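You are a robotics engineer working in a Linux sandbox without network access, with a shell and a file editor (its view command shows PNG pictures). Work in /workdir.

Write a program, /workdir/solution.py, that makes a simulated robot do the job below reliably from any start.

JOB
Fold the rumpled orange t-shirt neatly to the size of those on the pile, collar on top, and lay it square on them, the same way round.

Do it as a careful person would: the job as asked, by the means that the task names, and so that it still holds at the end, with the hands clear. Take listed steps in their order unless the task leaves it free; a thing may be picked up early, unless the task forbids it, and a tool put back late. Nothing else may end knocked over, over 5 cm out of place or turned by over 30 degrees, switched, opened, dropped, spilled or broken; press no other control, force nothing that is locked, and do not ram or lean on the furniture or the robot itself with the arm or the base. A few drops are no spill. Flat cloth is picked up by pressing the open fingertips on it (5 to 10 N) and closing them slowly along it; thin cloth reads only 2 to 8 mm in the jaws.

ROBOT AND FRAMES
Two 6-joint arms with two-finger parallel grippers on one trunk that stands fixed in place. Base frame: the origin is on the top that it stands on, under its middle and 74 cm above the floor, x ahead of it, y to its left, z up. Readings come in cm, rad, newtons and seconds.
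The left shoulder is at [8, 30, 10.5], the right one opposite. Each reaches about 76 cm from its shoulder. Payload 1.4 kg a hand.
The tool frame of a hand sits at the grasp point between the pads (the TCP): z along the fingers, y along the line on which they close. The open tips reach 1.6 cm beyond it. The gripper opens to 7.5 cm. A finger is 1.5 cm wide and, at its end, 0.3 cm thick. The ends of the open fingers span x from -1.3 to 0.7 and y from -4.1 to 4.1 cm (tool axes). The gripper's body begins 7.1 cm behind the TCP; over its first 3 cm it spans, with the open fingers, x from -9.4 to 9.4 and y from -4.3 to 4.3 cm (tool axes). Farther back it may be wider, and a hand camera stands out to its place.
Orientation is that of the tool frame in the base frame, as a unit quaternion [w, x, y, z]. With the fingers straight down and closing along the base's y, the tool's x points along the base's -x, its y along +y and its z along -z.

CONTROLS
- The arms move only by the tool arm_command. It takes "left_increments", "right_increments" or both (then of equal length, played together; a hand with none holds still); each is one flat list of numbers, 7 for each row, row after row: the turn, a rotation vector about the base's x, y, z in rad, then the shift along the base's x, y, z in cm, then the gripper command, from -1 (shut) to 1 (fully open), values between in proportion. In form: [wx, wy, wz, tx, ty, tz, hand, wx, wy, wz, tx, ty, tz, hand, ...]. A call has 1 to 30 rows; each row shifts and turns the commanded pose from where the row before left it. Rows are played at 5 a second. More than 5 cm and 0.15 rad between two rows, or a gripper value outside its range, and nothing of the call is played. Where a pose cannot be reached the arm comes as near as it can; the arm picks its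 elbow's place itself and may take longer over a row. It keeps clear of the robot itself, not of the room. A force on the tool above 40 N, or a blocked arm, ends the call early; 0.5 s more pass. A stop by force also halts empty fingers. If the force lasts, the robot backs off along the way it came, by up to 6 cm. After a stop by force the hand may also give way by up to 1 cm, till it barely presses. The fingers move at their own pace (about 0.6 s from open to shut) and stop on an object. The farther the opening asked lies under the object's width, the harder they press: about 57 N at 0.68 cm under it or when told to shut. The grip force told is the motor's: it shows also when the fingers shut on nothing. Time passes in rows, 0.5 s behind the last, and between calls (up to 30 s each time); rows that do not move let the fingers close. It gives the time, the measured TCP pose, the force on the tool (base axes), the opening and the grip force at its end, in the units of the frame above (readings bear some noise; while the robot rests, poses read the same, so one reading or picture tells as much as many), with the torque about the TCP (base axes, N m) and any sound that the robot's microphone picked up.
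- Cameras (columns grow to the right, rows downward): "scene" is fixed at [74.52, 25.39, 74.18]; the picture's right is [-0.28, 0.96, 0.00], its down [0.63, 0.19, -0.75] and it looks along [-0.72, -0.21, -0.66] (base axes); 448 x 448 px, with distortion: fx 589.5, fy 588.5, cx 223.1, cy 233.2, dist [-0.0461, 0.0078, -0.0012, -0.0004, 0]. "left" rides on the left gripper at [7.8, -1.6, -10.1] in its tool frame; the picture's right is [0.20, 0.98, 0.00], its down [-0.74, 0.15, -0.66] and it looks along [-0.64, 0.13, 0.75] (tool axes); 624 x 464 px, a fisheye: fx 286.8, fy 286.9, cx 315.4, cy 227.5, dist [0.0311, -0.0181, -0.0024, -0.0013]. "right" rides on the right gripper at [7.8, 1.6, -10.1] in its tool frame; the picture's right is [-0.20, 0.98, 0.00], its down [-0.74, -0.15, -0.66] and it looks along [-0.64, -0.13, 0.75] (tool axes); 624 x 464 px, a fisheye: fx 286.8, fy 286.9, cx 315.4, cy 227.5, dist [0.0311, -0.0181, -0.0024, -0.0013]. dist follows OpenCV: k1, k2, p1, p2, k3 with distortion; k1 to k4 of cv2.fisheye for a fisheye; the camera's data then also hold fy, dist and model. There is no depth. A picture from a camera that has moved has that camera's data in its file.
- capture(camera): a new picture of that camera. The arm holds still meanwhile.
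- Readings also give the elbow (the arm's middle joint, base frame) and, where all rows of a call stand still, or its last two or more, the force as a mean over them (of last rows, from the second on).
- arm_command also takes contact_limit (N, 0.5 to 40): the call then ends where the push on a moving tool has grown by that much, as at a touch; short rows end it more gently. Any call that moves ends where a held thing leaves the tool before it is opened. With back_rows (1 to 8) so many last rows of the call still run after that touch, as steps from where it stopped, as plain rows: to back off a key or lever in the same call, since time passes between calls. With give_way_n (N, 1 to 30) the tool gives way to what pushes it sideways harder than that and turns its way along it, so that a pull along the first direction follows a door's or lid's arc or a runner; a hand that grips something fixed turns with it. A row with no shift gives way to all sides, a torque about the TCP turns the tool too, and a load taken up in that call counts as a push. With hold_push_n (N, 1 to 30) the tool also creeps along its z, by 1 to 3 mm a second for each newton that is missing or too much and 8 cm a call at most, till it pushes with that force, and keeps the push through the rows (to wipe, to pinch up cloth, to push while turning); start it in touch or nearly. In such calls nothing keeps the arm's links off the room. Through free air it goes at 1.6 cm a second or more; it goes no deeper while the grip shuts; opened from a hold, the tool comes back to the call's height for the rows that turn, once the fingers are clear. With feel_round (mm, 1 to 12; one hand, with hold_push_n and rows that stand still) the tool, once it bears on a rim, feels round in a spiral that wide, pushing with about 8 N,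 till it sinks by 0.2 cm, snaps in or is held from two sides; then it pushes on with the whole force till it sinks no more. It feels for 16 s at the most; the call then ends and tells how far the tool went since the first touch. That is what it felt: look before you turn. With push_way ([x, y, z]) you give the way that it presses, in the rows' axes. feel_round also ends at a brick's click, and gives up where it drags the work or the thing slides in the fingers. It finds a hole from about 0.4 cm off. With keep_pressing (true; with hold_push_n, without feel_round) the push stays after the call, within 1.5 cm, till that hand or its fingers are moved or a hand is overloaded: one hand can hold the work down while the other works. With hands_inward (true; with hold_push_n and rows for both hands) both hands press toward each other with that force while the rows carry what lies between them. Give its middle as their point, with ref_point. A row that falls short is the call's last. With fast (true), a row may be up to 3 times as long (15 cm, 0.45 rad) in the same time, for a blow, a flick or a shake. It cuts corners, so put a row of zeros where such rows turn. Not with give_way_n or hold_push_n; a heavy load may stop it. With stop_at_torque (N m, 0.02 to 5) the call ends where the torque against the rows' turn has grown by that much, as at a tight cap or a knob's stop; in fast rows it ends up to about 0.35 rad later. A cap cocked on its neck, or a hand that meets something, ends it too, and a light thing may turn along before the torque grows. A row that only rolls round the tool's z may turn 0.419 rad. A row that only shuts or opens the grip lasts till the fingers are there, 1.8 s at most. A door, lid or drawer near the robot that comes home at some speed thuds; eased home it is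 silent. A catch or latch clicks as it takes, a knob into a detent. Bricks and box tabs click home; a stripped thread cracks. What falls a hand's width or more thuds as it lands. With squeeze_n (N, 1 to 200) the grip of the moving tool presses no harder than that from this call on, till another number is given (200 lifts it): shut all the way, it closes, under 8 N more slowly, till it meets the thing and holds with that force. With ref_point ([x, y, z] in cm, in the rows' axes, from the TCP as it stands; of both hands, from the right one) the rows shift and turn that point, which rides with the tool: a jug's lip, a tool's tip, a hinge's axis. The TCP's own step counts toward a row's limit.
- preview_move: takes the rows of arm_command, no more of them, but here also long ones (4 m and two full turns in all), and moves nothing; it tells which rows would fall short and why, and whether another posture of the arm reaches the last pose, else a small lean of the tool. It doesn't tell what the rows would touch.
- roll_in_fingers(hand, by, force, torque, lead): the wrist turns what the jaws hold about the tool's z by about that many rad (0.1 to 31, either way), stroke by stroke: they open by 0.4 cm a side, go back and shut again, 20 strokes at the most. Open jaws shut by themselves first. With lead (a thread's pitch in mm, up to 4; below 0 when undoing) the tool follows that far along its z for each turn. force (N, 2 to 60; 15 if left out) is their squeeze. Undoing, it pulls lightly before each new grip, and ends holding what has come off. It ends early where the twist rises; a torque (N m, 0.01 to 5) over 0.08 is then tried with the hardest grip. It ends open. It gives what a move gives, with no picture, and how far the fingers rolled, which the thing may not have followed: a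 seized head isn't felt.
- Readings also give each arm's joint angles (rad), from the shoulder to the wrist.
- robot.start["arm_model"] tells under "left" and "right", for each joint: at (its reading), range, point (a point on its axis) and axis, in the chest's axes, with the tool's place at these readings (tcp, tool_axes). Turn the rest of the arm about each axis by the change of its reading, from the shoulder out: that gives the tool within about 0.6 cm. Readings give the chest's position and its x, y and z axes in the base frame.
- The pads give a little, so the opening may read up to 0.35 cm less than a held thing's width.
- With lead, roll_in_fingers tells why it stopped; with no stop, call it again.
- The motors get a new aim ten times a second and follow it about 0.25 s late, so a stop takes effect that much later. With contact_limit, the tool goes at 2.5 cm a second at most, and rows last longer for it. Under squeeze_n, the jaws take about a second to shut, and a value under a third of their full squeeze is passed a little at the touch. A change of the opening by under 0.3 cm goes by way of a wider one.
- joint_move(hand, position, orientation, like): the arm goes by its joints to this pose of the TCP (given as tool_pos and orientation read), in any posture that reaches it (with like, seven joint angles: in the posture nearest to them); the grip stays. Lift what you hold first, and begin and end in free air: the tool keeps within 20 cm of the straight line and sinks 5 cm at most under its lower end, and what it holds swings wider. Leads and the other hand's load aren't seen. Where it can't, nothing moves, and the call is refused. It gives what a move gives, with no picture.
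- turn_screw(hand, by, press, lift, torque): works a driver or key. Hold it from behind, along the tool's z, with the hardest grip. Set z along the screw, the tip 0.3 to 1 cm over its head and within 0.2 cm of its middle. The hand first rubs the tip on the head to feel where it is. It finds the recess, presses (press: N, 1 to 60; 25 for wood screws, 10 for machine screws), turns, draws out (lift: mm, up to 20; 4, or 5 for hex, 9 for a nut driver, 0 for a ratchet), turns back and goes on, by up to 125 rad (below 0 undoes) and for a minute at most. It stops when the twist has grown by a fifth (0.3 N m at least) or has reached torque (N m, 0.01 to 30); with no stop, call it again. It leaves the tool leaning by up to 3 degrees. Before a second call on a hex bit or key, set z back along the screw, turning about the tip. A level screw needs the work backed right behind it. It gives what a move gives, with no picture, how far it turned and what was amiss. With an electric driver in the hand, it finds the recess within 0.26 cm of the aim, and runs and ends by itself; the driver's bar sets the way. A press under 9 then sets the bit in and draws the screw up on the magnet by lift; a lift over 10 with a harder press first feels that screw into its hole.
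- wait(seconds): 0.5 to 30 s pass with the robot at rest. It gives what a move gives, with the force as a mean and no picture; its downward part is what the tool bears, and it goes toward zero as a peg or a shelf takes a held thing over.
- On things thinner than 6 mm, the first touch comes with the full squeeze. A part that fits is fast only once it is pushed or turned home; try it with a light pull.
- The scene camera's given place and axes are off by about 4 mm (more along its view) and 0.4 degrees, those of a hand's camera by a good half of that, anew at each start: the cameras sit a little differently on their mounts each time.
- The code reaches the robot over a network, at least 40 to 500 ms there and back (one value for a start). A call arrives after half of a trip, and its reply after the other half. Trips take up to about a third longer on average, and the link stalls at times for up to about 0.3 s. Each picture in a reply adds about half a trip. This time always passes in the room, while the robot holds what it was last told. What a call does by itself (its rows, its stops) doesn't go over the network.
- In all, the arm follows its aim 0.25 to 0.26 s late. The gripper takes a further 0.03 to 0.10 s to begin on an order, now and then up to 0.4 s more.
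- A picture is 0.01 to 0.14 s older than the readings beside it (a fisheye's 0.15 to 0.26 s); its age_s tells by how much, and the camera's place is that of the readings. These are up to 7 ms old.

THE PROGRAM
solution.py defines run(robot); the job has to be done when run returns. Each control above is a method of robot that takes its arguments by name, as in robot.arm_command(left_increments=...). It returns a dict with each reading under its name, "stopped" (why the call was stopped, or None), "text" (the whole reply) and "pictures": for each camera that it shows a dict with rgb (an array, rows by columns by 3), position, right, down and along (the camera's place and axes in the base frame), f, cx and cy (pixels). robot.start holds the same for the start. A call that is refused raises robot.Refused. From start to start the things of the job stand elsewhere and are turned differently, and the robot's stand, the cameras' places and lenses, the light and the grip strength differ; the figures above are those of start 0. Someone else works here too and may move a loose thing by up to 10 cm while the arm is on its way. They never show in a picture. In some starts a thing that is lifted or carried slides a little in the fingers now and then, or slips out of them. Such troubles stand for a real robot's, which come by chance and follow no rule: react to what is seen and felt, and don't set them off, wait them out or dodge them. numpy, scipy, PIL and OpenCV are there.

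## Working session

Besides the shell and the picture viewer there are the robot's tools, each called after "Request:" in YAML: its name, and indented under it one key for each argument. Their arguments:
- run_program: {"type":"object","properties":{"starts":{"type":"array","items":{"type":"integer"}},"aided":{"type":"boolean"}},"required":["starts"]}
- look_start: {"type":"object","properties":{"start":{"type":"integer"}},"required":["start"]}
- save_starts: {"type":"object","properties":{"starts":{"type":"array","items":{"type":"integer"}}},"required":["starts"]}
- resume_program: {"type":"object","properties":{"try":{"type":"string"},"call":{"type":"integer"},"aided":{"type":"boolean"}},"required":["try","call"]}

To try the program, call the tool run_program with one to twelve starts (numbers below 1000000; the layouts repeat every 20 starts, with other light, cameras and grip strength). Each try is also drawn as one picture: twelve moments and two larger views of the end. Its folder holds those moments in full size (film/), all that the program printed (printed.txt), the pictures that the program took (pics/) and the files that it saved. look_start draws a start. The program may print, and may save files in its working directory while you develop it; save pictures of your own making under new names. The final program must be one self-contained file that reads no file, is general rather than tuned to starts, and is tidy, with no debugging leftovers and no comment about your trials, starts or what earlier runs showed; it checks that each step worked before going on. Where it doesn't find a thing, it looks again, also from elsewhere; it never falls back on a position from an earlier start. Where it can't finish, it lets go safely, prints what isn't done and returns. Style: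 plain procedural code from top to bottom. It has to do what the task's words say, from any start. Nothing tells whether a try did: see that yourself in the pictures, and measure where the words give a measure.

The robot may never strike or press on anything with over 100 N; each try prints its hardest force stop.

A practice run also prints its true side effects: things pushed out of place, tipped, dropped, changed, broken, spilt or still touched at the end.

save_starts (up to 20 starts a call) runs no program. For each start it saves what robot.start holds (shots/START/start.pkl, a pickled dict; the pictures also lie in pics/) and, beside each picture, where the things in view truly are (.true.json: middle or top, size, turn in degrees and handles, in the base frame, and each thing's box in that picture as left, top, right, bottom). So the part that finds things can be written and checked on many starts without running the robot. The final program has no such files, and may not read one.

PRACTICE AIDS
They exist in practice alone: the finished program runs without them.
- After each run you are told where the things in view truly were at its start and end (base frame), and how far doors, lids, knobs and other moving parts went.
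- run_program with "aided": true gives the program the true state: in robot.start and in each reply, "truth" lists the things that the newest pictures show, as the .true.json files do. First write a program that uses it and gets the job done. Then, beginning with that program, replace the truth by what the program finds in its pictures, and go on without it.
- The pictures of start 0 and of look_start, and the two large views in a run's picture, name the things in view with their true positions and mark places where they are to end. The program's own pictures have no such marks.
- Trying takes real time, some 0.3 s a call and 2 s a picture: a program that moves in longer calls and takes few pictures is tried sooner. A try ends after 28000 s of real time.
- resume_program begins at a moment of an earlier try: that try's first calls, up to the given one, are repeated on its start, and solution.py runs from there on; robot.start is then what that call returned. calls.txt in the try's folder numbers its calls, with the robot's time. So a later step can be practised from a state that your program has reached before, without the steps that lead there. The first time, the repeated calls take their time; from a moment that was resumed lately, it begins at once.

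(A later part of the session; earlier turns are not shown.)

Request:
run_program:
  starts: [41,42,43,45,48,50,51,52,53,54,56,58]
  aided: true

```text
start 41: the program ran to its end; ended at 383 s after 156 calls; force stops 0; side effects: none; picture: runs/039_start41/film.png
truly, at the start (base frame, cm): orange t-shirt middle [23.8, 15.3, 2.4], its own corners (two of the hem, then the upper outer ends) [[23.1, 18.2, 0.1], [21.9, 16.0, 0.1], [26.2, 10.4, 0.1], [15.7, 16.7, 0.7]], the middle of its top edge [29.9, 15.3, 1.0], 23% lying open; folded orange t-shirt middle [28.5, -27.5, 3.1], turned 91.0 degrees; folded orange t-shirt middle [27.5, -27.9, 1.0], turned 89.0 degrees; cool pack middle [36.2, 50.5, 0.8], turned -179.0 degrees; test strip box middle [24.2, 50.7, 0.9], turned 178.0 degrees; blue mailer left inner wall middle [27.6, 61.5, 0.2], turned to 0.0 degrees (shut 90.0, open 0.0); blue mailer left wall top middle [27.6, 65.1, 0.2], turned to 0.0 degrees (shut 90.0, open 0.0); blue mailer left front ear middle [37.0, 69.8, 0.2], turned to -0.0 degrees (shut 90.0, open 0.0); blue mailer left outer wall middle [27.6, 68.8, 0.2], turned to 0.0 degrees (shut 90.0, open 0.0)
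truly, at the end (base frame, cm): orange t-shirt middle [29.9, -27.0, 5.4], its own corners (two of the hem, then the upper outer ends) [[19.8, -30.7, 4.6], [22.2, -23.0, 4.9], [27.0, -33.3, 6.3], [29.9, -23.4, 5.0]], the middle of its top edge [18.6, -29.1, 4.3], 27% lying open; folded orange t-shirt middle [28.5, -27.5, 3.1], turned 91.0 degrees; folded orange t-shirt middle [27.5, -27.9, 1.0], turned 89.0 degrees
truly, parts that move: blue mailer left inner wall turns from 90 (shut) to 0 (open) degrees: 0 at the start, 0 to 0 on the way, 0 at the end; blue mailer left wall top turns from 90 (shut) to 0 (open) degrees: 0 at the start, 0 to 0 on the way, 0 at the end; blue mailer left front ear turns from 90 (shut) to 0 (open) degrees: -0 at the start, -0 to -0 on the way, -0 at the end; blue mailer left outer wall turns from 90 (shut) to 0 (open) degrees: 0 at the start, 0 to 0 on the way, 0 at the end; blue mailer left back ear turns from 90 (shut) to 0 (open) degrees: 0 at the start, 0 to 0 on the way, 0 at the end; blue mailer left lid wing turns from 90 (shut) to 0 (open) degrees: 0 at the start, 0 to 0 on the way, 0 at the end; blue mailer back wall turns from 90 (shut) to 0 (open) degrees: -0 at the start, -0 to -0 on the way, -0 at the end
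Done: the shirt lies folded on the pile.

start 42: the program ran to its end; ended at 1152 s after 431 calls; force stops 0; side effects: none; picture: runs/039_start42/film.png
truly, at the start (base frame, cm): orange t-shirt middle [20.2, 0.4, 2.4], its own corners (two of the hem, then the upper outer ends) [[19.0, 3.2, 0.1], [18.2, 0.8, 0.1], [23.3, -4.1, 0.1], [11.9, 0.6, 0.7]], the middle of its top edge [26.2, 1.4, 1.0], 23% lying open; folded orange t-shirt middle [28.5, -32.5, 3.1], turned 91.0 degrees; folded orange t-shirt middle [27.5, -32.9, 1.0], turned 89.0 degrees; cool pack middle [36.2, 45.5, 0.8], turned -179.0 degrees; test strip box middle [24.2, 45.7, 0.9], turned 178.0 degrees; blue mailer left inner wall middle [27.6, 56.5, 0.2], turned to 0.0 degrees (shut 90.0, open 0.0); blue mailer left wall top middle [27.6, 60.1, 0.2], turned to 0.0 degrees (shut 90.0, open 0.0); blue mailer left front ear middle [37.0, 64.8, 0.2], turned to -0.0 degrees (shut 90.0, open 0.0); blue mailer left outer wall middle [27.6, 63.8, 0.2], turned to 0.0 degrees (shut 90.0, open 0.0)
truly, at the end (base frame, cm): orange t-shirt middle [22.4, -2.2, 1.5], its own corners (two of the hem, then the upper outer ends) [[24.2, -11.4, 0.8], [14.1, -7.5, 0.7], [27.7, -6.0, 1.4], [16.5, 0.2, 1.0]], the middle of its top edge [19.5, -14.7, 0.2], 27% lying open; folded orange t-shirt middle [28.5, -32.5, 3.1], turned 91.0 degrees; folded orange t-shirt middle [27.5, -32.9, 1.0], turned 89.0 degrees
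truly, parts that move: blue mailer left inner wall turns from 90 (shut) to 0 (open) degrees: 0 at the start, 0 to 0 on the way, 0 at the end; blue mailer left wall top turns from 90 (shut) to 0 (open) degrees: 0 at the start, 0 to 0 on the way, 0 at the end; blue mailer left front ear turns from 90 (shut) to 0 (open) degrees: -0 at the start, -0 to -0 on the way, -0 at the end; blue mailer left outer wall turns from 90 (shut) to 0 (open) degrees: 0 at the start, 0 to 0 on the way, 0 at the end; blue mailer left back ear turns from 90 (shut) to 0 (open) degrees: 0 at the start, 0 to 0 on the way, 0 at the end; blue mailer left lid wing turns from 90 (shut) to 0 (open) degrees: 0 at the start, 0 to 0 on the way, 0 at the end; blue mailer back wall turns from 90 (shut) to 0 (open) degrees: -0 at the start, -0 to -0 on the way, -0 at the end; blue mailer lid turns from 90 (shut) to 0 (open) degrees: -0 at the start, -0 to -0 on the way, -0 at the end
Setback: stopped in row 6 (right hand): the held thing left the tool; the commanded pose is now the measured one
Setback: the shirt does not lie square on the pile
FAILED

start 43: the program ran to its end; ended at 578 s after 214 calls; force stops 0; side effects: none; picture: runs/039_start43/film.png
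truly, at the start (base frame, cm): orange t-shirt middle [18.0, 8.2, 2.4], its own corners (two of the hem, then the upper outer ends) [[16.9, 11.1, 0.1], [16.0, 8.7, 0.1], [21.0, 3.7, 0.1], [9.8, 8.8, 0.7]], the middle of its top edge [24.1, 9.0, 1.0], 23% lying open; folded orange t-shirt middle [28.5, -27.5, 3.1], turned 91.0 degrees; folded orange t-shirt middle [27.5, -27.9, 1.0], turned 89.0 degrees; cool pack middle [36.2, 50.5, 0.8], turned -179.0 degrees; test strip box middle [24.2, 50.7, 0.9], turned 178.0 degrees; blue mailer left inner wall middle [27.6, 61.5, 0.2], turned to 0.0 degrees (shut 90.0, open 0.0); blue mailer left wall top middle [27.6, 65.1, 0.2], turned to 0.0 degrees (shut 90.0, open 0.0); blue mailer left front ear middle [37.0, 69.8, 0.2], turned to -0.0 degrees (shut 90.0, open 0.0); blue mailer left outer wall middle [27.6, 68.8, 0.2], turned to 0.0 degrees (shut 90.0, open 0.0)
truly, at the end (base frame, cm): orange t-shirt middle [29.7, -28.0, 5.5], its own corners (two of the hem, then the upper outer ends) [[19.7, -31.6, 5.3], [20.8, -25.1, 4.9], [28.9, -33.7, 6.2], [28.4, -25.3, 5.0]], the middle of its top edge [18.6, -27.1, 4.3], 26% lying open; folded orange t-shirt middle [28.5, -27.5, 3.1], turned 91.0 degrees; folded orange t-shirt middle [27.5, -27.9, 1.0], turned 89.0 degrees
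truly, parts that move: blue mailer left inner wall turns from 90 (shut) to 0 (open) degrees: 0 at the start, 0 to 0 on the way, 0 at the end; blue mailer left wall top turns from 90 (shut) to 0 (open) degrees: 0 at the start, 0 to 0 on the way, 0 at the end; blue mailer left front ear turns from 90 (shut) to 0 (open) degrees: -0 at the start, -0 to -0 on the way, -0 at the end; blue mailer left outer wall turns from 90 (shut) to 0 (open) degrees: 0 at the start, 0 to 0 on the way, 0 at the end; blue mailer left back ear turns from 90 (shut) to 0 (open) degrees: 0 at the start, 0 to 0 on the way, 0 at the end; blue mailer left lid wing turns from 90 (shut) to 0 (open) degrees: 0 at the start, 0 to 0 on the way, 0 at the end
Done: the shirt lies folded on the pile.

start 45: the program ran to its end; ended at 325 s after 132 calls; force stops 0; side effects: none; picture: runs/039_start45/film.png
truly, at the start (base frame, cm): orange t-shirt middle [22.0, -0.4, 2.4], its own corners (two of the hem, then the upper outer ends) [[22.4, 2.6, 0.1], [20.5, 1.0, 0.1], [22.4, -5.9, 0.1], [15.1, 4.0, 0.7]], the middle of its top edge [27.7, -2.7, 1.0], 23% lying open; cool pack middle [36.2, 40.5, 0.8], turned -179.0 degrees; folded orange t-shirt middle [28.5, -37.5, 3.1], turned 91.0 degrees; test strip box middle [24.2, 40.7, 0.9], turned 178.0 degrees; blue mailer left inner wall middle [27.6, 51.5, 0.2], turned to 0.0 degrees (shut 90.0, open 0.0); blue mailer left wall top middle [27.6, 55.1, 0.2], turned to 0.0 degrees (shut 90.0, open 0.0); pond sample flask middle [12.5, 40.5, 1.0], turned -178.0 degrees; blue mailer left front ear middle [37.0, 59.8, 0.2], turned to -0.0 degrees (shut 90.0, open 0.0); blue mailer left outer wall middle [27.6, 58.8, 0.2], turned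 to 0.0 degrees (shut 90.0, open 0.0); blue mailer left back ear middle [18.3, 59.8, 0.2], turned to 0.0 degrees (shut 90.0, open 0.0); blue mailer front wall middle [37.1, 72.5, 0.2], turned to 0.0 degrees (shut 90.0, open 0.0)
truly, at the end (base frame, cm): orange t-shirt middle [29.0, -37.1, 5.6], its own corners (two of the hem, then the upper outer ends) [[19.6, -40.8, 5.2], [21.0, -33.0, 5.0], [26.9, -42.4, 6.0], [29.4, -34.5, 5.5]], the middle of its top edge [18.0, -38.1, 4.4], 26% lying open; folded orange t-shirt middle [28.5, -37.5, 3.1], turned 91.0 degrees; folded orange t-shirt middle [27.5, -37.9, 1.0], turned 88.0 degrees
truly, parts that move: blue mailer left inner wall turns from 90 (shut) to 0 (open) degrees: 0 at the start, 0 to 0 on the way, 0 at the end; blue mailer left wall top turns from 90 (shut) to 0 (open) degrees: 0 at the start, 0 to 0 on the way, 0 at the end; blue mailer left front ear turns from 90 (shut) to 0 (open) degrees: -0 at the start, -0 to -0 on the way, -0 at the end; blue mailer left outer wall turns from 90 (shut) to 0 (open) degrees: 0 at the start, 0 to 0 on the way, 0 at the end; blue mailer left back ear turns from 90 (shut) to 0 (open) degrees: 0 at the start, 0 to 0 on the way, 0 at the end; blue mailer front wall turns from 90 (shut) to 0 (open) degrees: 0 at the start, 0 to 0 on the way, 0 at the end; blue mailer left lid wing turns from 90 (shut) to 0 (open) degrees: 0 at the start, 0 to 0 on the way, 0 at the end; blue mailer back wall turns from 90 (shut) to 0 (open) degrees: -0 at the start, -0 to -0 on the way, -0 at the end
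Done: the shirt lies folded on the pile.

start 48: the program ran to its end; ended at 589 s after 226 calls; force stops 0; side effects: none; picture: runs/039_start48/film.png
truly, at the start (base frame, cm): orange t-shirt middle [19.4, 8.9, 2.4], its own corners (two of the hem, then the upper outer ends) [[17.5, 11.3, 0.1], [17.3, 8.8, 0.1], [23.5, 5.4, 0.1], [11.3, 7.0, 0.7]], the middle of its top edge [24.9, 11.4, 1.0], 23% lying open; folded orange t-shirt middle [28.5, -27.5, 3.1], turned 91.0 degrees; folded orange t-shirt middle [27.5, -27.9, 1.0], turned 89.0 degrees; cool pack middle [36.2, 50.5, 0.8], turned -179.0 degrees; test strip box middle [24.2, 50.7, 0.9], turned 178.0 degrees; blue mailer left inner wall middle [27.6, 61.5, 0.2], turned to 0.0 degrees (shut 90.0, open 0.0); blue mailer left wall top middle [27.6, 65.1, 0.2], turned to 0.0 degrees (shut 90.0, open 0.0); blue mailer left front ear middle [37.0, 69.8, 0.2], turned to -0.0 degrees (shut 90.0, open 0.0); blue mailer left outer wall middle [27.6, 68.8, 0.2], turned to 0.0 degrees (shut 90.0, open 0.0)
truly, at the end (base frame, cm): orange t-shirt middle [29.6, -27.8, 5.5], its own corners (two of the hem, then the upper outer ends) [[20.8, -30.7, 4.7], [20.6, -25.0, 4.4], [28.1, -33.9, 6.1], [28.5, -22.6, 5.6]], the middle of its top edge [18.0, -27.8, 4.4], 26% lying open; folded orange t-shirt middle [28.5, -27.5, 3.1], turned 91.0 degrees; folded orange t-shirt middle [27.5, -27.9, 1.0], turned 89.0 degrees
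truly, parts that move: blue mailer left inner wall turns from 90 (shut) to 0 (open) degrees: 0 at the start, 0 to 0 on the way, 0 at the end; blue mailer left wall top turns from 90 (shut) to 0 (open) degrees: 0 at the start, 0 to 0 on the way, 0 at the end; blue mailer left front ear turns from 90 (shut) to 0 (open) degrees: -0 at the start, -0 to -0 on the way, -0 at the end; blue mailer left outer wall turns from 90 (shut) to 0 (open) degrees: 0 at the start, 0 to 0 on the way, 0 at the end; blue mailer left back ear turns from 90 (shut) to 0 (open) degrees: 0 at the start, 0 to 0 on the way, 0 at the end; blue mailer left lid wing turns from 90 (shut) to 0 (open) degrees: 0 at the start, 0 to 0 on the way, 0 at the end
Done: the shirt lies folded on the pile.

start 50: the program ran to its end; ended at 1028 s after 386 calls; force stops 0; side effects: none; picture: runs/039_start50/film.png
truly, at the start (base frame, cm): orange t-shirt middle [22.6, 0.1, 2.4], its own corners (two of the hem, then the upper outer ends) [[23.1, 3.1, 0.1], [21.1, 1.5, 0.1], [22.7, -5.4, 0.1], [15.9, 4.8, 0.7]], the middle of its top edge [28.1, -2.4, 1.0], 23% lying open; cool pack middle [36.2, 40.5, 0.8], turned -179.0 degrees; folded orange t-shirt middle [28.5, -37.5, 3.1], turned 91.0 degrees; folded orange t-shirt middle [27.5, -37.9, 1.0], turned 89.0 degrees; test strip box middle [24.2, 40.7, 0.9], turned 178.0 degrees; blue mailer left inner wall middle [27.6, 51.5, 0.2], turned to 0.0 degrees (shut 90.0, open 0.0); blue mailer left wall top middle [27.6, 55.1, 0.2], turned to 0.0 degrees (shut 90.0, open 0.0); blue mailer left front ear middle [37.0, 59.8, 0.2], turned to -0.0 degrees (shut 90.0, open 0.0); blue mailer left outer wall middle [27.6, 58.8, 0.2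], turned to 0.0 degrees (shut 90.0, open 0.0); blue mailer front wall middle [37.1, 72.5, 0.2], turned to 0.0 degrees (shut 90.0, open 0.0)
truly, at the end (base frame, cm): orange t-shirt middle [29.3, -37.1, 5.5], its own corners (two of the hem, then the upper outer ends) [[20.1, -36.7, 4.9], [20.4, -32.6, 6.1], [25.4, -39.5, 5.4], [28.3, -35.3, 5.0]], the middle of its top edge [19.0, -37.8, 5.2], 27% lying open; folded orange t-shirt middle [28.4, -37.5, 3.1], turned 91.0 degrees; folded orange t-shirt middle [27.5, -37.8, 1.0], turned 88.0 degrees
truly, parts that move: blue mailer left inner wall turns from 90 (shut) to 0 (open) degrees: 0 at the start, 0 to 0 on the way, 0 at the end; blue mailer left wall top turns from 90 (shut) to 0 (open) degrees: 0 at the start, 0 to 0 on the way, 0 at the end; blue mailer left front ear turns from 90 (shut) to 0 (open) degrees: -0 at the start, -0 to -0 on the way, -0 at the end; blue mailer left outer wall turns from 90 (shut) to 0 (open) degrees: 0 at the start, 0 to 0 on the way, 0 at the end; blue mailer front wall turns from 90 (shut) to 0 (open) degrees: 0 at the start, 0 to 0 on the way, 0 at the end; blue mailer left back ear turns from 90 (shut) to 0 (open) degrees: 0 at the start, 0 to 0 on the way, 0 at the end; blue mailer left lid wing turns from 90 (shut) to 0 (open) degrees: 0 at the start, 0 to 0 on the way, 0 at the end; blue mailer back wall turns from 90 (shut) to 0 (open) degrees: -0 at the start, -0 to -0 on the way, -0 at the end
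Setback: the shirt does not come to lie smooth
Done: the shirt lies folded on the pile.

start 51: the program ran to its end; ended at 398 s after 149 calls; force stops 0; side effects: none; picture: runs/039_start51/film.png
truly, at the start (base frame, cm): orange t-shirt middle [19.2, 9.7, 2.4], its own corners (two of the hem, then the upper outer ends) [[17.4, 12.2, 0.1], [17.2, 9.7, 0.1], [23.2, 6.1, 0.1], [11.1, 8.2, 0.7]], the middle of its top edge [24.9, 12.0, 1.0], 24% lying open; folded orange t-shirt middle [28.5, -27.5, 3.1], turned 91.0 degrees; folded orange t-shirt middle [27.5, -27.9, 1.0], turned 89.0 degrees; cool pack middle [36.2, 50.5, 0.8], turned -179.0 degrees; test strip box middle [24.2, 50.7, 0.9], turned 178.0 degrees; blue mailer left inner wall middle [27.6, 61.5, 0.2], turned to 0.0 degrees (shut 90.0, open 0.0); blue mailer left wall top middle [27.6, 65.1, 0.2], turned to 0.0 degrees (shut 90.0, open 0.0); blue mailer left front ear middle [37.0, 69.8, 0.2], turned to -0.0 degrees (shut 90.0, open 0.0); blue mailer left outer wall middle [27.6, 68.8, 0.2], turned to 0.0 degrees (shut 90.0, open 0.0)
truly, at the end (base frame, cm): orange t-shirt middle [30.0, -27.8, 5.8], its own corners (two of the hem, then the upper outer ends) [[21.6, -31.6, 6.8], [21.4, -24.8, 5.4], [28.9, -33.3, 6.4], [38.1, -26.2, 5.7]], the middle of its top edge [19.3, -30.1, 5.2], 24% lying open; folded orange t-shirt middle [28.5, -27.5, 3.1], turned 91.0 degrees; folded orange t-shirt middle [27.5, -27.9, 1.0], turned 89.0 degrees
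truly, parts that move: blue mailer left inner wall turns from 90 (shut) to 0 (open) degrees: 0 at the start, 0 to 0 on the way, 0 at the end; blue mailer left wall top turns from 90 (shut) to 0 (open) degrees: 0 at the start, 0 to 0 on the way, 0 at the end; blue mailer left front ear turns from 90 (shut) to 0 (open) degrees: -0 at the start, -0 to -0 on the way, -0 at the end; blue mailer left outer wall turns from 90 (shut) to 0 (open) degrees: 0 at the start, 0 to 0 on the way, 0 at the end; blue mailer left back ear turns from 90 (shut) to 0 (open) degrees: 0 at the start, 0 to 0 on the way, 0 at the end; blue mailer left lid wing turns from 90 (shut) to 0 (open) degrees: 0 at the start, 0 to 0 on the way, 0 at the end
Done: the shirt lies folded on the pile.

start 52: the program ran to its end; ended at 889 s after 353 calls; force stops 0; side effects: none; picture: runs/039_start52/film.png
truly, at the start (base frame, cm): orange t-shirt middle [23.7, 10.6, 2.4], its own corners (two of the hem, then the upper outer ends) [[22.0, 13.1, 0.1], [21.7, 10.6, 0.1], [27.7, 6.9, 0.1], [15.6, 9.1, 0.7]], the middle of its top edge [29.4, 12.9, 1.0], 24% lying open; folded orange t-shirt middle [28.5, -27.5, 3.1], turned 91.0 degrees; folded orange t-shirt middle [27.5, -27.9, 1.0], turned 89.0 degrees; cool pack middle [36.2, 50.5, 0.8], turned -179.0 degrees; test strip box middle [24.2, 50.7, 0.9], turned 178.0 degrees; blue mailer left inner wall middle [27.6, 61.5, 0.2], turned to 0.0 degrees (shut 90.0, open 0.0); blue mailer left wall top middle [27.6, 65.1, 0.2], turned to 0.0 degrees (shut 90.0, open 0.0); blue mailer left front ear middle [37.0, 69.8, 0.2], turned to -0.0 degrees (shut 90.0, open 0.0); blue mailer left outer wall middle [27.6, 68.8, 0.2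], turned to 0.0 degrees (shut 90.0, open 0.0)
truly, at the end (base frame, cm): orange t-shirt middle [30.1, -28.0, 5.4], its own corners (two of the hem, then the upper outer ends) [[21.4, -31.9, 5.1], [22.0, -21.1, 5.1], [27.4, -33.1, 5.6], [28.8, -25.1, 4.7]], the middle of its top edge [18.6, -28.6, 4.3], 29% lying open; folded orange t-shirt middle [28.5, -27.5, 3.1], turned 91.0 degrees; folded orange t-shirt middle [27.5, -28.0, 1.0], turned 89.0 degrees
truly, parts that move: blue mailer left inner wall turns from 90 (shut) to 0 (open) degrees: 0 at the start, 0 to 0 on the way, 0 at the end; blue mailer left wall top turns from 90 (shut) to 0 (open) degrees: 0 at the start, 0 to 0 on the way, 0 at the end; blue mailer left front ear turns from 90 (shut) to 0 (open) degrees: -0 at the start, -0 to -0 on the way, -0 at the end; blue mailer left outer wall turns from 90 (shut) to 0 (open) degrees: 0 at the start, 0 to 0 on the way, 0 at the end; blue mailer left back ear turns from 90 (shut) to 0 (open) degrees: 0 at the start, 0 to 0 on the way, 0 at the end; blue mailer left lid wing turns from 90 (shut) to 0 (open) degrees: 0 at the start, 0 to 0 on the way, 0 at the end
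Setback: a move fell short
Setback: the folded shirt is not smooth
Done: the shirt lies folded on the pile.

start 53: the program ran to its end; ended at 849 s after 307 calls; force stops 0; side effects: none; picture: runs/039_start53/film.png
truly, at the start (base frame, cm): orange t-shirt middle [15.3, 7.5, 2.4], its own corners (two of the hem, then the upper outer ends) [[14.1, 10.4, 0.1], [13.2, 8.0, 0.1], [18.2, 3.0, 0.1], [7.0, 8.0, 0.7]], the middle of its top edge [21.3, 8.3, 1.0], 23% lying open; folded orange t-shirt middle [28.5, -27.5, 3.1], turned 91.0 degrees; folded orange t-shirt middle [27.5, -27.9, 1.0], turned 89.0 degrees; cool pack middle [36.2, 50.5, 0.8], turned -179.0 degrees; test strip box middle [24.2, 50.7, 0.9], turned 178.0 degrees; blue mailer left inner wall middle [27.6, 61.5, 0.2], turned to 0.0 degrees (shut 90.0, open 0.0); blue mailer left wall top middle [27.6, 65.1, 0.2], turned to 0.0 degrees (shut 90.0, open 0.0); blue mailer left front ear middle [37.0, 69.8, 0.2], turned to -0.0 degrees (shut 90.0, open 0.0); blue mailer left outer wall middle [27.6, 68.8, 0.2], turned to 0.0 degrees (shut 90.0, open 0.0)
truly, at the end (base frame, cm): orange t-shirt middle [29.4, -27.6, 5.5], its own corners (two of the hem, then the upper outer ends) [[19.5, -28.2, 5.1], [21.2, -23.7, 4.7], [25.7, -30.5, 5.6], [30.3, -24.9, 5.3]], the middle of its top edge [18.9, -28.4, 5.5], 28% lying open; folded orange t-shirt middle [28.5, -27.5, 3.1], turned 91.0 degrees; folded orange t-shirt middle [27.5, -27.9, 1.0], turned 89.0 degrees
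truly, parts that move: blue mailer left inner wall turns from 90 (shut) to 0 (open) degrees: 0 at the start, 0 to 0 on the way, 0 at the end; blue mailer left wall top turns from 90 (shut) to 0 (open) degrees: 0 at the start, 0 to 0 on the way, 0 at the end; blue mailer left front ear turns from 90 (shut) to 0 (open) degrees: -0 at the start, -0 to -0 on the way, -0 at the end; blue mailer left outer wall turns from 90 (shut) to 0 (open) degrees: 0 at the start, 0 to 0 on the way, 0 at the end; blue mailer left back ear turns from 90 (shut) to 0 (open) degrees: 0 at the start, 0 to 0 on the way, 0 at the end; blue mailer left lid wing turns from 90 (shut) to 0 (open) degrees: 0 at the start, 0 to 0 on the way, 0 at the end; blue mailer back wall turns from 90 (shut) to 0 (open) degrees: -0 at the start, -0 to -0 on the way, -0 at the end
Setback: the shirt lies creased on the pile
Done: the shirt lies folded on the pile.

start 54: the program ran to its end; ended at 205 s after 89 calls; force stops 0; side effects: club tee is still touched; picture: runs/039_start54/film.png
truly, at the start (base frame, cm): orange t-shirt middle [24.0, 6.7, 2.4], its own corners (two of the hem, then the upper outer ends) [[24.0, 9.8, 0.1], [22.3, 8.0, 0.1], [24.9, 1.3, 0.1], [16.6, 10.4, 0.7]], the middle of its top edge [29.8, 5.1, 1.0], 23% lying open; folded orange t-shirt middle [28.5, -32.5, 3.1], turned 91.0 degrees; folded orange t-shirt middle [27.5, -32.9, 1.0], turned 89.0 degrees; cool pack middle [36.2, 45.5, 0.8], turned -179.0 degrees; test strip box middle [24.2, 45.7, 0.9], turned 178.0 degrees; blue mailer left inner wall middle [27.6, 56.5, 0.2], turned to 0.0 degrees (shut 90.0, open 0.0); blue mailer left wall top middle [27.6, 60.1, 0.2], turned to 0.0 degrees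 (shut 90.0, open 0.0); blue mailer left front ear middle [37.0, 64.8, 0.2], turned to -0.0 degrees (shut 90.0, open 0.0); blue mailer left outer wall middle [27.6, 63.8, 0.2], turned to 0.0 degrees (shut 90.0, open 0.0)
truly, at the end (base frame, cm): orange t-shirt middle [54.3, 11.0, 22.1], its own corners (two of the hem, then the upper outer ends) [[54.6, -9.3, 8.8], [52.9, -12.1, 35.5], [57.2, 19.6, 25.2], [54.3, 21.6, 0.5]], the middle of its top edge [55.6, 29.4, 25.0], 14% lying open; cool pack middle [36.2, 45.5, 0.8], turned -179.0 degrees
truly, parts that move: blue mailer left inner wall turns from 90 (shut) to 0 (open) degrees: 0 at the start, 0 to 0 on the way, 0 at the end; blue mailer left wall top turns from 90 (shut) to 0 (open) degrees: 0 at the start, 0 to 0 on the way, 0 at the end; blue mailer left front ear turns from 90 (shut) to 0 (open) degrees: -0 at the start, -0 to -0 on the way, -0 at the end; blue mailer left outer wall turns from 90 (shut) to 0 (open) degrees: 0 at the start, 0 to 0 on the way, 0 at the end; blue mailer left back ear turns from 90 (shut) to 0 (open) degrees: 0 at the start, 0 to 0 on the way, 0 at the end; blue mailer left lid wing turns from 90 (shut) to 0 (open) degrees: 0 at the start, 0 to 0 on the way, 0 at the end; blue mailer back wall turns from 90 (shut) to 0 (open) degrees: -0 at the start, -0 to -0 on the way, -0 at the end; blue mailer lid turns from 90 (shut) to 0 (open) degrees: -0 at the start, -0 to -0 on the way, -0 at the end
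FAILED

start 56: the program ran to its end; ended at 1157 s after 385 calls; force stops 0; side effects: club tee is still touched; picture: runs/039_start56/film.png
truly, at the start (base frame, cm): orange t-shirt middle [19.7, 10.6, 2.4], its own corners (two of the hem, then the upper outer ends) [[20.0, 13.6, 0.1], [18.1, 12.0, 0.1], [20.2, 5.2, 0.1], [12.6, 14.8, 0.7]], the middle of its top edge [25.4, 8.5, 1.0], 23% lying open; folded orange t-shirt middle [28.5, -27.5, 3.1], turned 91.0 degrees; folded orange t-shirt middle [27.5, -27.9, 1.0], turned 89.0 degrees; cool pack middle [36.2, 50.5, 0.8], turned -179.0 degrees; test strip box middle [24.2, 50.7, 0.9], turned 178.0 degrees; blue mailer left inner wall middle [27.6, 61.5, 0.2], turned to 0.0 degrees (shut 90.0, open 0.0); blue mailer left wall top middle [27.6, 65.1, 0.2], turned to 0.0 degrees (shut 90.0, open 0.0); blue mailer left front ear middle [37.0, 69.8, 0.2], turned to -0.0 degrees (shut 90.0, open 0.0); blue mailer left outer wall middle [27.6, 68.8, 0.2], turned to 0.0 degrees (shut 90.0, open 0.0)
truly, at the end (base frame, cm): orange t-shirt middle [34.7, -1.9, 23.4], its own corners (two of the hem, then the upper outer ends) [[37.1, -3.2, 16.6], [31.9, -0.4, 2.1], [33.1, 1.0, 3.4], [33.9, -1.6, 52.1]], the middle of its top edge [31.4, -7.0, 26.3], 11% lying open; folded orange t-shirt middle [28.5, -27.5, 3.1], turned 91.0 degrees; folded orange t-shirt middle [27.5, -27.9, 1.0], turned 89.0 degrees
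truly, parts that move: blue mailer left inner wall turns from 90 (shut) to 0 (open) degrees: 0 at the start, 0 to 0 on the way, 0 at the end; blue mailer left wall top turns from 90 (shut) to 0 (open) degrees: 0 at the start, 0 to 0 on the way, 0 at the end; blue mailer left front ear turns from 90 (shut) to 0 (open) degrees: -0 at the start, -0 to -0 on the way, -0 at the end; blue mailer left outer wall turns from 90 (shut) to 0 (open) degrees: 0 at the start, 0 to 0 on the way, 0 at the end; blue mailer left back ear turns from 90 (shut) to 0 (open) degrees: 0 at the start, 0 to 0 on the way, 0 at the end; blue mailer left lid wing turns from 90 (shut) to 0 (open) degrees: 0 at the start, 0 to 0 on the way, 0 at the end; blue mailer back wall turns from 90 (shut) to 0 (open) degrees: -0 at the start, -0 to -0 on the way, -0 at the end
Setback: the folded shirt is not like those on the pile
Setback: the fingers get no hold of the cloth
Setback: the folded shirt is not like those on the pile
FAILED

start 58: the program ran to its end; ended at 1110 s after 413 calls; force stops 0; side effects: none; picture: runs/039_start58/film.png
truly, at the start (base frame, cm): orange t-shirt middle [20.9, 11.1, 2.4], its own corners (two of the hem, then the upper outer ends) [[20.8, 14.2, 0.1], [19.2, 12.3, 0.1], [22.1, 5.8, 0.1], [13.3, 14.4, 0.7]], the middle of its top edge [26.8, 9.8, 1.0], 23% lying open; folded orange t-shirt middle [28.5, -32.5, 3.1], turned 91.0 degrees; folded orange t-shirt middle [27.5, -32.9, 1.0], turned 89.0 degrees; cool pack middle [36.2, 45.5, 0.8], turned -179.0 degrees; test strip box middle [24.2, 45.7, 0.9], turned 178.0 degrees; blue mailer left inner wall middle [27.6, 56.5, 0.2], turned to 0.0 degrees (shut 90.0, open 0.0); blue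 mailer left wall top middle [27.6, 60.1, 0.2], turned to 0.0 degrees (shut 90.0, open 0.0); blue mailer left front ear middle [37.0, 64.8, 0.2], turned to -0.0 degrees (shut 90.0, open 0.0); blue mailer left outer wall middle [27.6, 63.8, 0.2], turned to 0.0 degrees (shut 90.0, open 0.0)
truly, at the end (base frame, cm): orange t-shirt middle [29.4, -33.2, 5.5], its own corners (two of the hem, then the upper outer ends) [[19.6, -33.7, 4.7], [20.7, -27.1, 5.2], [26.4, -37.6, 6.9], [32.1, -36.0, 5.2]], the middle of its top edge [18.6, -33.9, 4.6], 27% lying open; folded orange t-shirt middle [28.5, -32.5, 3.1], turned 91.0 degrees; folded orange t-shirt middle [27.5, -32.9, 1.0], turned 88.0 degrees
truly, parts that move: blue mailer left inner wall turns from 90 (shut) to 0 (open) degrees: 0 at the start, 0 to 0 on the way, 0 at the end; blue mailer left wall top turns from 90 (shut) to 0 (open) degrees: 0 at the start, 0 to 0 on the way, 0 at the end; blue mailer left front ear turns from 90 (shut) to 0 (open) degrees: -0 at the start, -0 to -0 on the way, -0 at the end; blue mailer left outer wall turns from 90 (shut) to 0 (open) degrees: 0 at the start, 0 to 0 on the way, 0 at the end; blue mailer left back ear turns from 90 (shut) to 0 (open) degrees: 0 at the start, 0 to 0 on the way, 0 at the end; blue mailer left lid wing turns from 90 (shut) to 0 (open) degrees: 0 at the start, 0 to 0 on the way, 0 at the end; blue mailer back wall turns from 90 (shut) to 0 (open) degrees: -0 at the start, -0 to -0 on the way, -0 at the end; blue mailer lid turns from 90 (shut) to 0 (open) degrees: -0 at the start, -0 to -0 on the way, -0 at the end
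Setback: the shirt does not lie square on the pile
Done: the shirt lies folded on the pile.
```

```bash
cd /workdir; tail -30 runs/039_start54/log.txt | cut -c1-250; python3 dev/sum.py 039 | cut -c1-260; wc -l dev/*.py
```

```text
    _hook(_n)(lambda old,*a,_n=_n,**k:(log('==',_n,DBG.n),old(*a,**k))[1])
                                                          ~~~^^^^^^^^
  File "solution.py", line 1022, in spread
    hang_and_lay(cell, take_hold(cell, spots, span))
    ~~~~~~~~~~~~^^^^^^^^^^^^^^^^^^^^^^^^^^^^^^^^^^^^
  File "solution.py", line 1262, in <lambda>
    old=globals()[name]; globals()[name]=lambda *a,**k:f(old,*a,**k)
                                                       ~^^^^^^^^^^^^
  File "solution.py", line 1303, in <lambda>
    _hook(_n)(lambda old,*a,_n=_n,**k:(log('==',_n,DBG.n),old(*a,**k))[1])
                                                          ~~~^^^^^^^^
  File "solution.py", line 900, in hang_and_lay
    carry(cell, {hand: [[edge + 11, y, 36]] for hand, y in lanes(span).items()}, rest=1)
    ~~~~~^^^^^^^^^^^^^^^^^^^^^^^^^^^^^^^^^^^^^^^^^^^^^^^^^^^^^^^^^^^^^^^^^^^^^^^^^^^^^^^
  File "solution.py", line 823, in carry
    glide(cell, ways, **how)
    ~~~~~^^^^^^^^^^^^^^^^^^^
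  File "solution.py", line 695, in glide
    play(cell, plan(cell, ways, pace, ends or {}, firmness), **how)
    ~~~~^^^^^^^^^^^^^^^^^^^^^^^^^^^^^^^^^^^^^^^^^^^^^^^^^^^^^^^^^^^
  File "solution.py", line 1262, in <lambda>
    old=globals()[name]; globals()[name]=lambda *a,**k:f(old,*a,**k)
                                                       ~^^^^^^^^^^^^
  File "solution.py", line 1267, in _
    r=room_along(cell,paths)
  File "solution.py", line 607, in room_along
    return min(rooms(cell, dict(zip(paths, joints))).min() for joints in zip(*paths.values()))
ValueError: min() iterable argument is empty

TROUBLE FAILED
41: A351 tr25 len38 A1015 b9 r6 A979 b49 r2 A1178 b22 r0 A1161 b9(9.7,9.8) r0 A1123 b9(8.4,9.5) FAR102 TUG102 HALF118 [42.67,18.23,0.99,0.99] PK133 [21.6,20.1,0.99,0.48] g.6/.8 g.3/.28 [22.,19.97,0.98,0.51] g.68/.66 g.68/.52 g.66/.5 g.64/.48 CHK152 OVER [-0.08
42: A351 tr25 tr37 len40 A868 b18 r2 A1121 b35(9.7,11.5) r0 A1162 b7(9.3,10.1) FAR86 TUG86 HALF102 [42.32,20.17,0.99,0.95] <stopped in row 6 (right hand): > PUT109 A870 b67 r2 A1104 b50 r2 len35 A1092 b31(8.2,8.0) r0 A994 b65 r2 A1122 b39(11.4,6.5) tr176 len41
43: A347 tr25 tr37 len36 A777 tr60 len38 A694 tr84 tr96 len37 A938 b36 r2 A1219 b6 r0 A1130 b9(9.5,8.6) r0 A1108 b5(9.0,8.3) FAR160 TUG160 HALF176 [42.07,18.08,1.,1.11] PK191 [22.05,19.02,0.99,0.41] g.58/.58 g.29/.29 [22.01,19.06,0.99,0.33] g.61/.82 g.61/.76 g
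45: A345 tr25 len39 A1015 b32 r2 A1205 b5(12.5,11.0) r0 A1145 b13(10.0,8.7) r0 A1150 b8(9.6,9.4) FAR86 TUG86 HALF102 [42.78,18.37,1.,0.97] PK117 [21.81,19.59,0.99,0.49] g.62/.74 g.62/.67 g.6/.64 g.6/.64 CHK128 OVER [ 0.53 0.06 -0.03 0.48] [0.52 0.23] 0.16 [4.7
48: A359 tr25 tr38 len36 A634 tr61 tr73 len36 A572 tr98 len39 A1149 b33 r7 len42 A1014 b17 r2 A1119 b27(13.0,10.2) r0 A1139 b12(11.0,8.6) r0 A1117 b6(9.4,8.4) FAR180 TUG180 HALF196 [42.51,18.23,0.99,1.08] PK211 [22.09,19.02,0.99,0.47] g.78/.76 g.51/.7 g.51/.73
50: A359 tr25 tr37 len44 A994 b42 rNone tr61 len40 A1072 b21 r6 A849 b71 tr98 len37 A1002 b44 r2 A1029 b29(9.7,9.4) r0 A1003 b38 r0 A1027 b59 r2 A1131 b26(12.7,5.6) r0 A1064 b27(7.7,7.1) r0 A1183 b51 r2 A1153 b27 r0 A1017 b56 r2 A1171 b21 r0 <the shirt does no
51: A344 tr25 len37 A1042 b59 r6 A919 b45 r2 A1132 b27 r0 A1118 b13(10.4,8.2) r0 A1107 b11(9.0,8.5) FAR103 TUG103 HALF119 [42.61,16.92,0.99,1.11] PK134 [20.82,17.98,0.99,0.65] g.7/.74 g.68/.7 g.68/.68 g.68/.68 CHK145 OVER [-0.19 -0.02 0.41 -0.03] [-0.46 1.12] 
52: A349 tr25 len36 A1058 b24 rNone tr48 OOR51 <a move fell short> PUT51 A1058 b25 r6 A728 tr75 len40 A976 b43 rNone tr100 len39 A1110 b34 r7 A1120 b17 r0 A1045 b44(5.8,12.9) r2 A1287 b1 r0 A1116 b9(9.3,8.4) r0 A1111 b6(9.2,9.2) FAR189 TUG189 HALF205 [42.25,18
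53: A355 tr25 len37 A1078 b18 r7 A1014 b38 r2 A1172 b23(11.9,12.8) r0 A1174 b10(10.4,10.1) r0 A1143 b7(9.7,9.5) FAR101 TUG101 HALF117 [42.49,18.81,1.,0.92] PK133 [21.89,19.68,0.99,0.61] g.63/.73 g.61/.7 g.61/.7 g.59/.7 CHK144 OVER [-0.01 -0.16 -0.28 0.23] [ 0.
54: A357 tr25 tr37 len40 A795 b45 rNone tr60 len38 A887 b50 r2 <ROUBLE FAILED> t 205
56: A354 tr25 len40 A1030 b80 tr49 len39 A1089 b14 r6 A1017 b27 r2 A1098 b23(11.4,11.8) r0 A1091 b16(9.3,9.4) r0 A1089 b41(11.7,7.8) r2 A1073 b71(8.4,8.2) tr136 len40 A956 b27 r2 A1218 b23 r0 A1065 b10(7.9,8.2) FAR184 TUG184 HALF200 [41.92,17.68,0.99,0.96] PK2
58: A354 tr25 tr37 len42 A1097 b14 r7 A1082 b23 r2 A1144 b31 r0 A1197 b6(9.6,12.1) r0 A1149 b9(9.3,9.1) r0 A1144 b5(8.6,9.4) FAR120 TUG120 HALF136 [42.57,18.38,0.98,0.94] PK151 [21.54,20.64,0.99,0.76] g.62/.62 g.62/.48 g.62/.46 g.62/.46 CHK162 OVER [-0.09 0.81
    45 dev/cal1.py
    24 dev/cal2.py
    19 dev/cal3.py
    15 dev/cal4.py
    38 dev/cal5.py
    11 dev/cal6.py
    10 dev/calib.py
    13 dev/col.py
    25 dev/coll.py
    93 dev/common.py
    86 dev/common1.py
    21 dev/cr.py
    36 dev/dbg.py
    13 dev/dbg2.py
    18 dev/e1.py
    10 dev/e10.py
    42 dev/e11.py
     9 dev/e12.py
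    25 dev/e13.py
    20 dev/e14.py
    22 dev/e15.py
    17 dev/e16.py
    18 dev/e2.py
    20 dev/e3.py
    52 dev/e4.py
    32 dev/e5.py
    57 dev/e6.py
    14 dev/e7.py
    33 dev/e8.py
    38 dev/e9.py
    13 dev/emb.py
     3 dev/f6.py
    63 dev/fake.py
    17 dev/fin.py
   230 dev/find.py
    49 dev/fit2.py
    59 dev/fitballs.py
     5 dev/fk.py
    34 dev/geo.py
    19 dev/hem.py
    10 dev/hf.py
    58 dev/hook.py
   495 dev/job.py
   340 dev/job18.py
   368 dev/job22.py
   451 dev/job24.py
   480 dev/job31.py
    88 dev/kin.py
    11 dev/lays.py
    17 dev/mont.py
   187 dev/mot.py
    59 dev/mot0.py
   146 dev/mot1.py
   179 dev/mot24.py
    10 dev/par.py
    12 dev/pk.py
    31 dev/replay.py
     5 dev/res.py
    12 dev/rm.py
   210 dev/see.py
     8 dev/seq.py
     9 dev/snaps.py
    30 dev/sum.py
    16 dev/v.py
    32 dev/viewsearch.py
  4632 total
```

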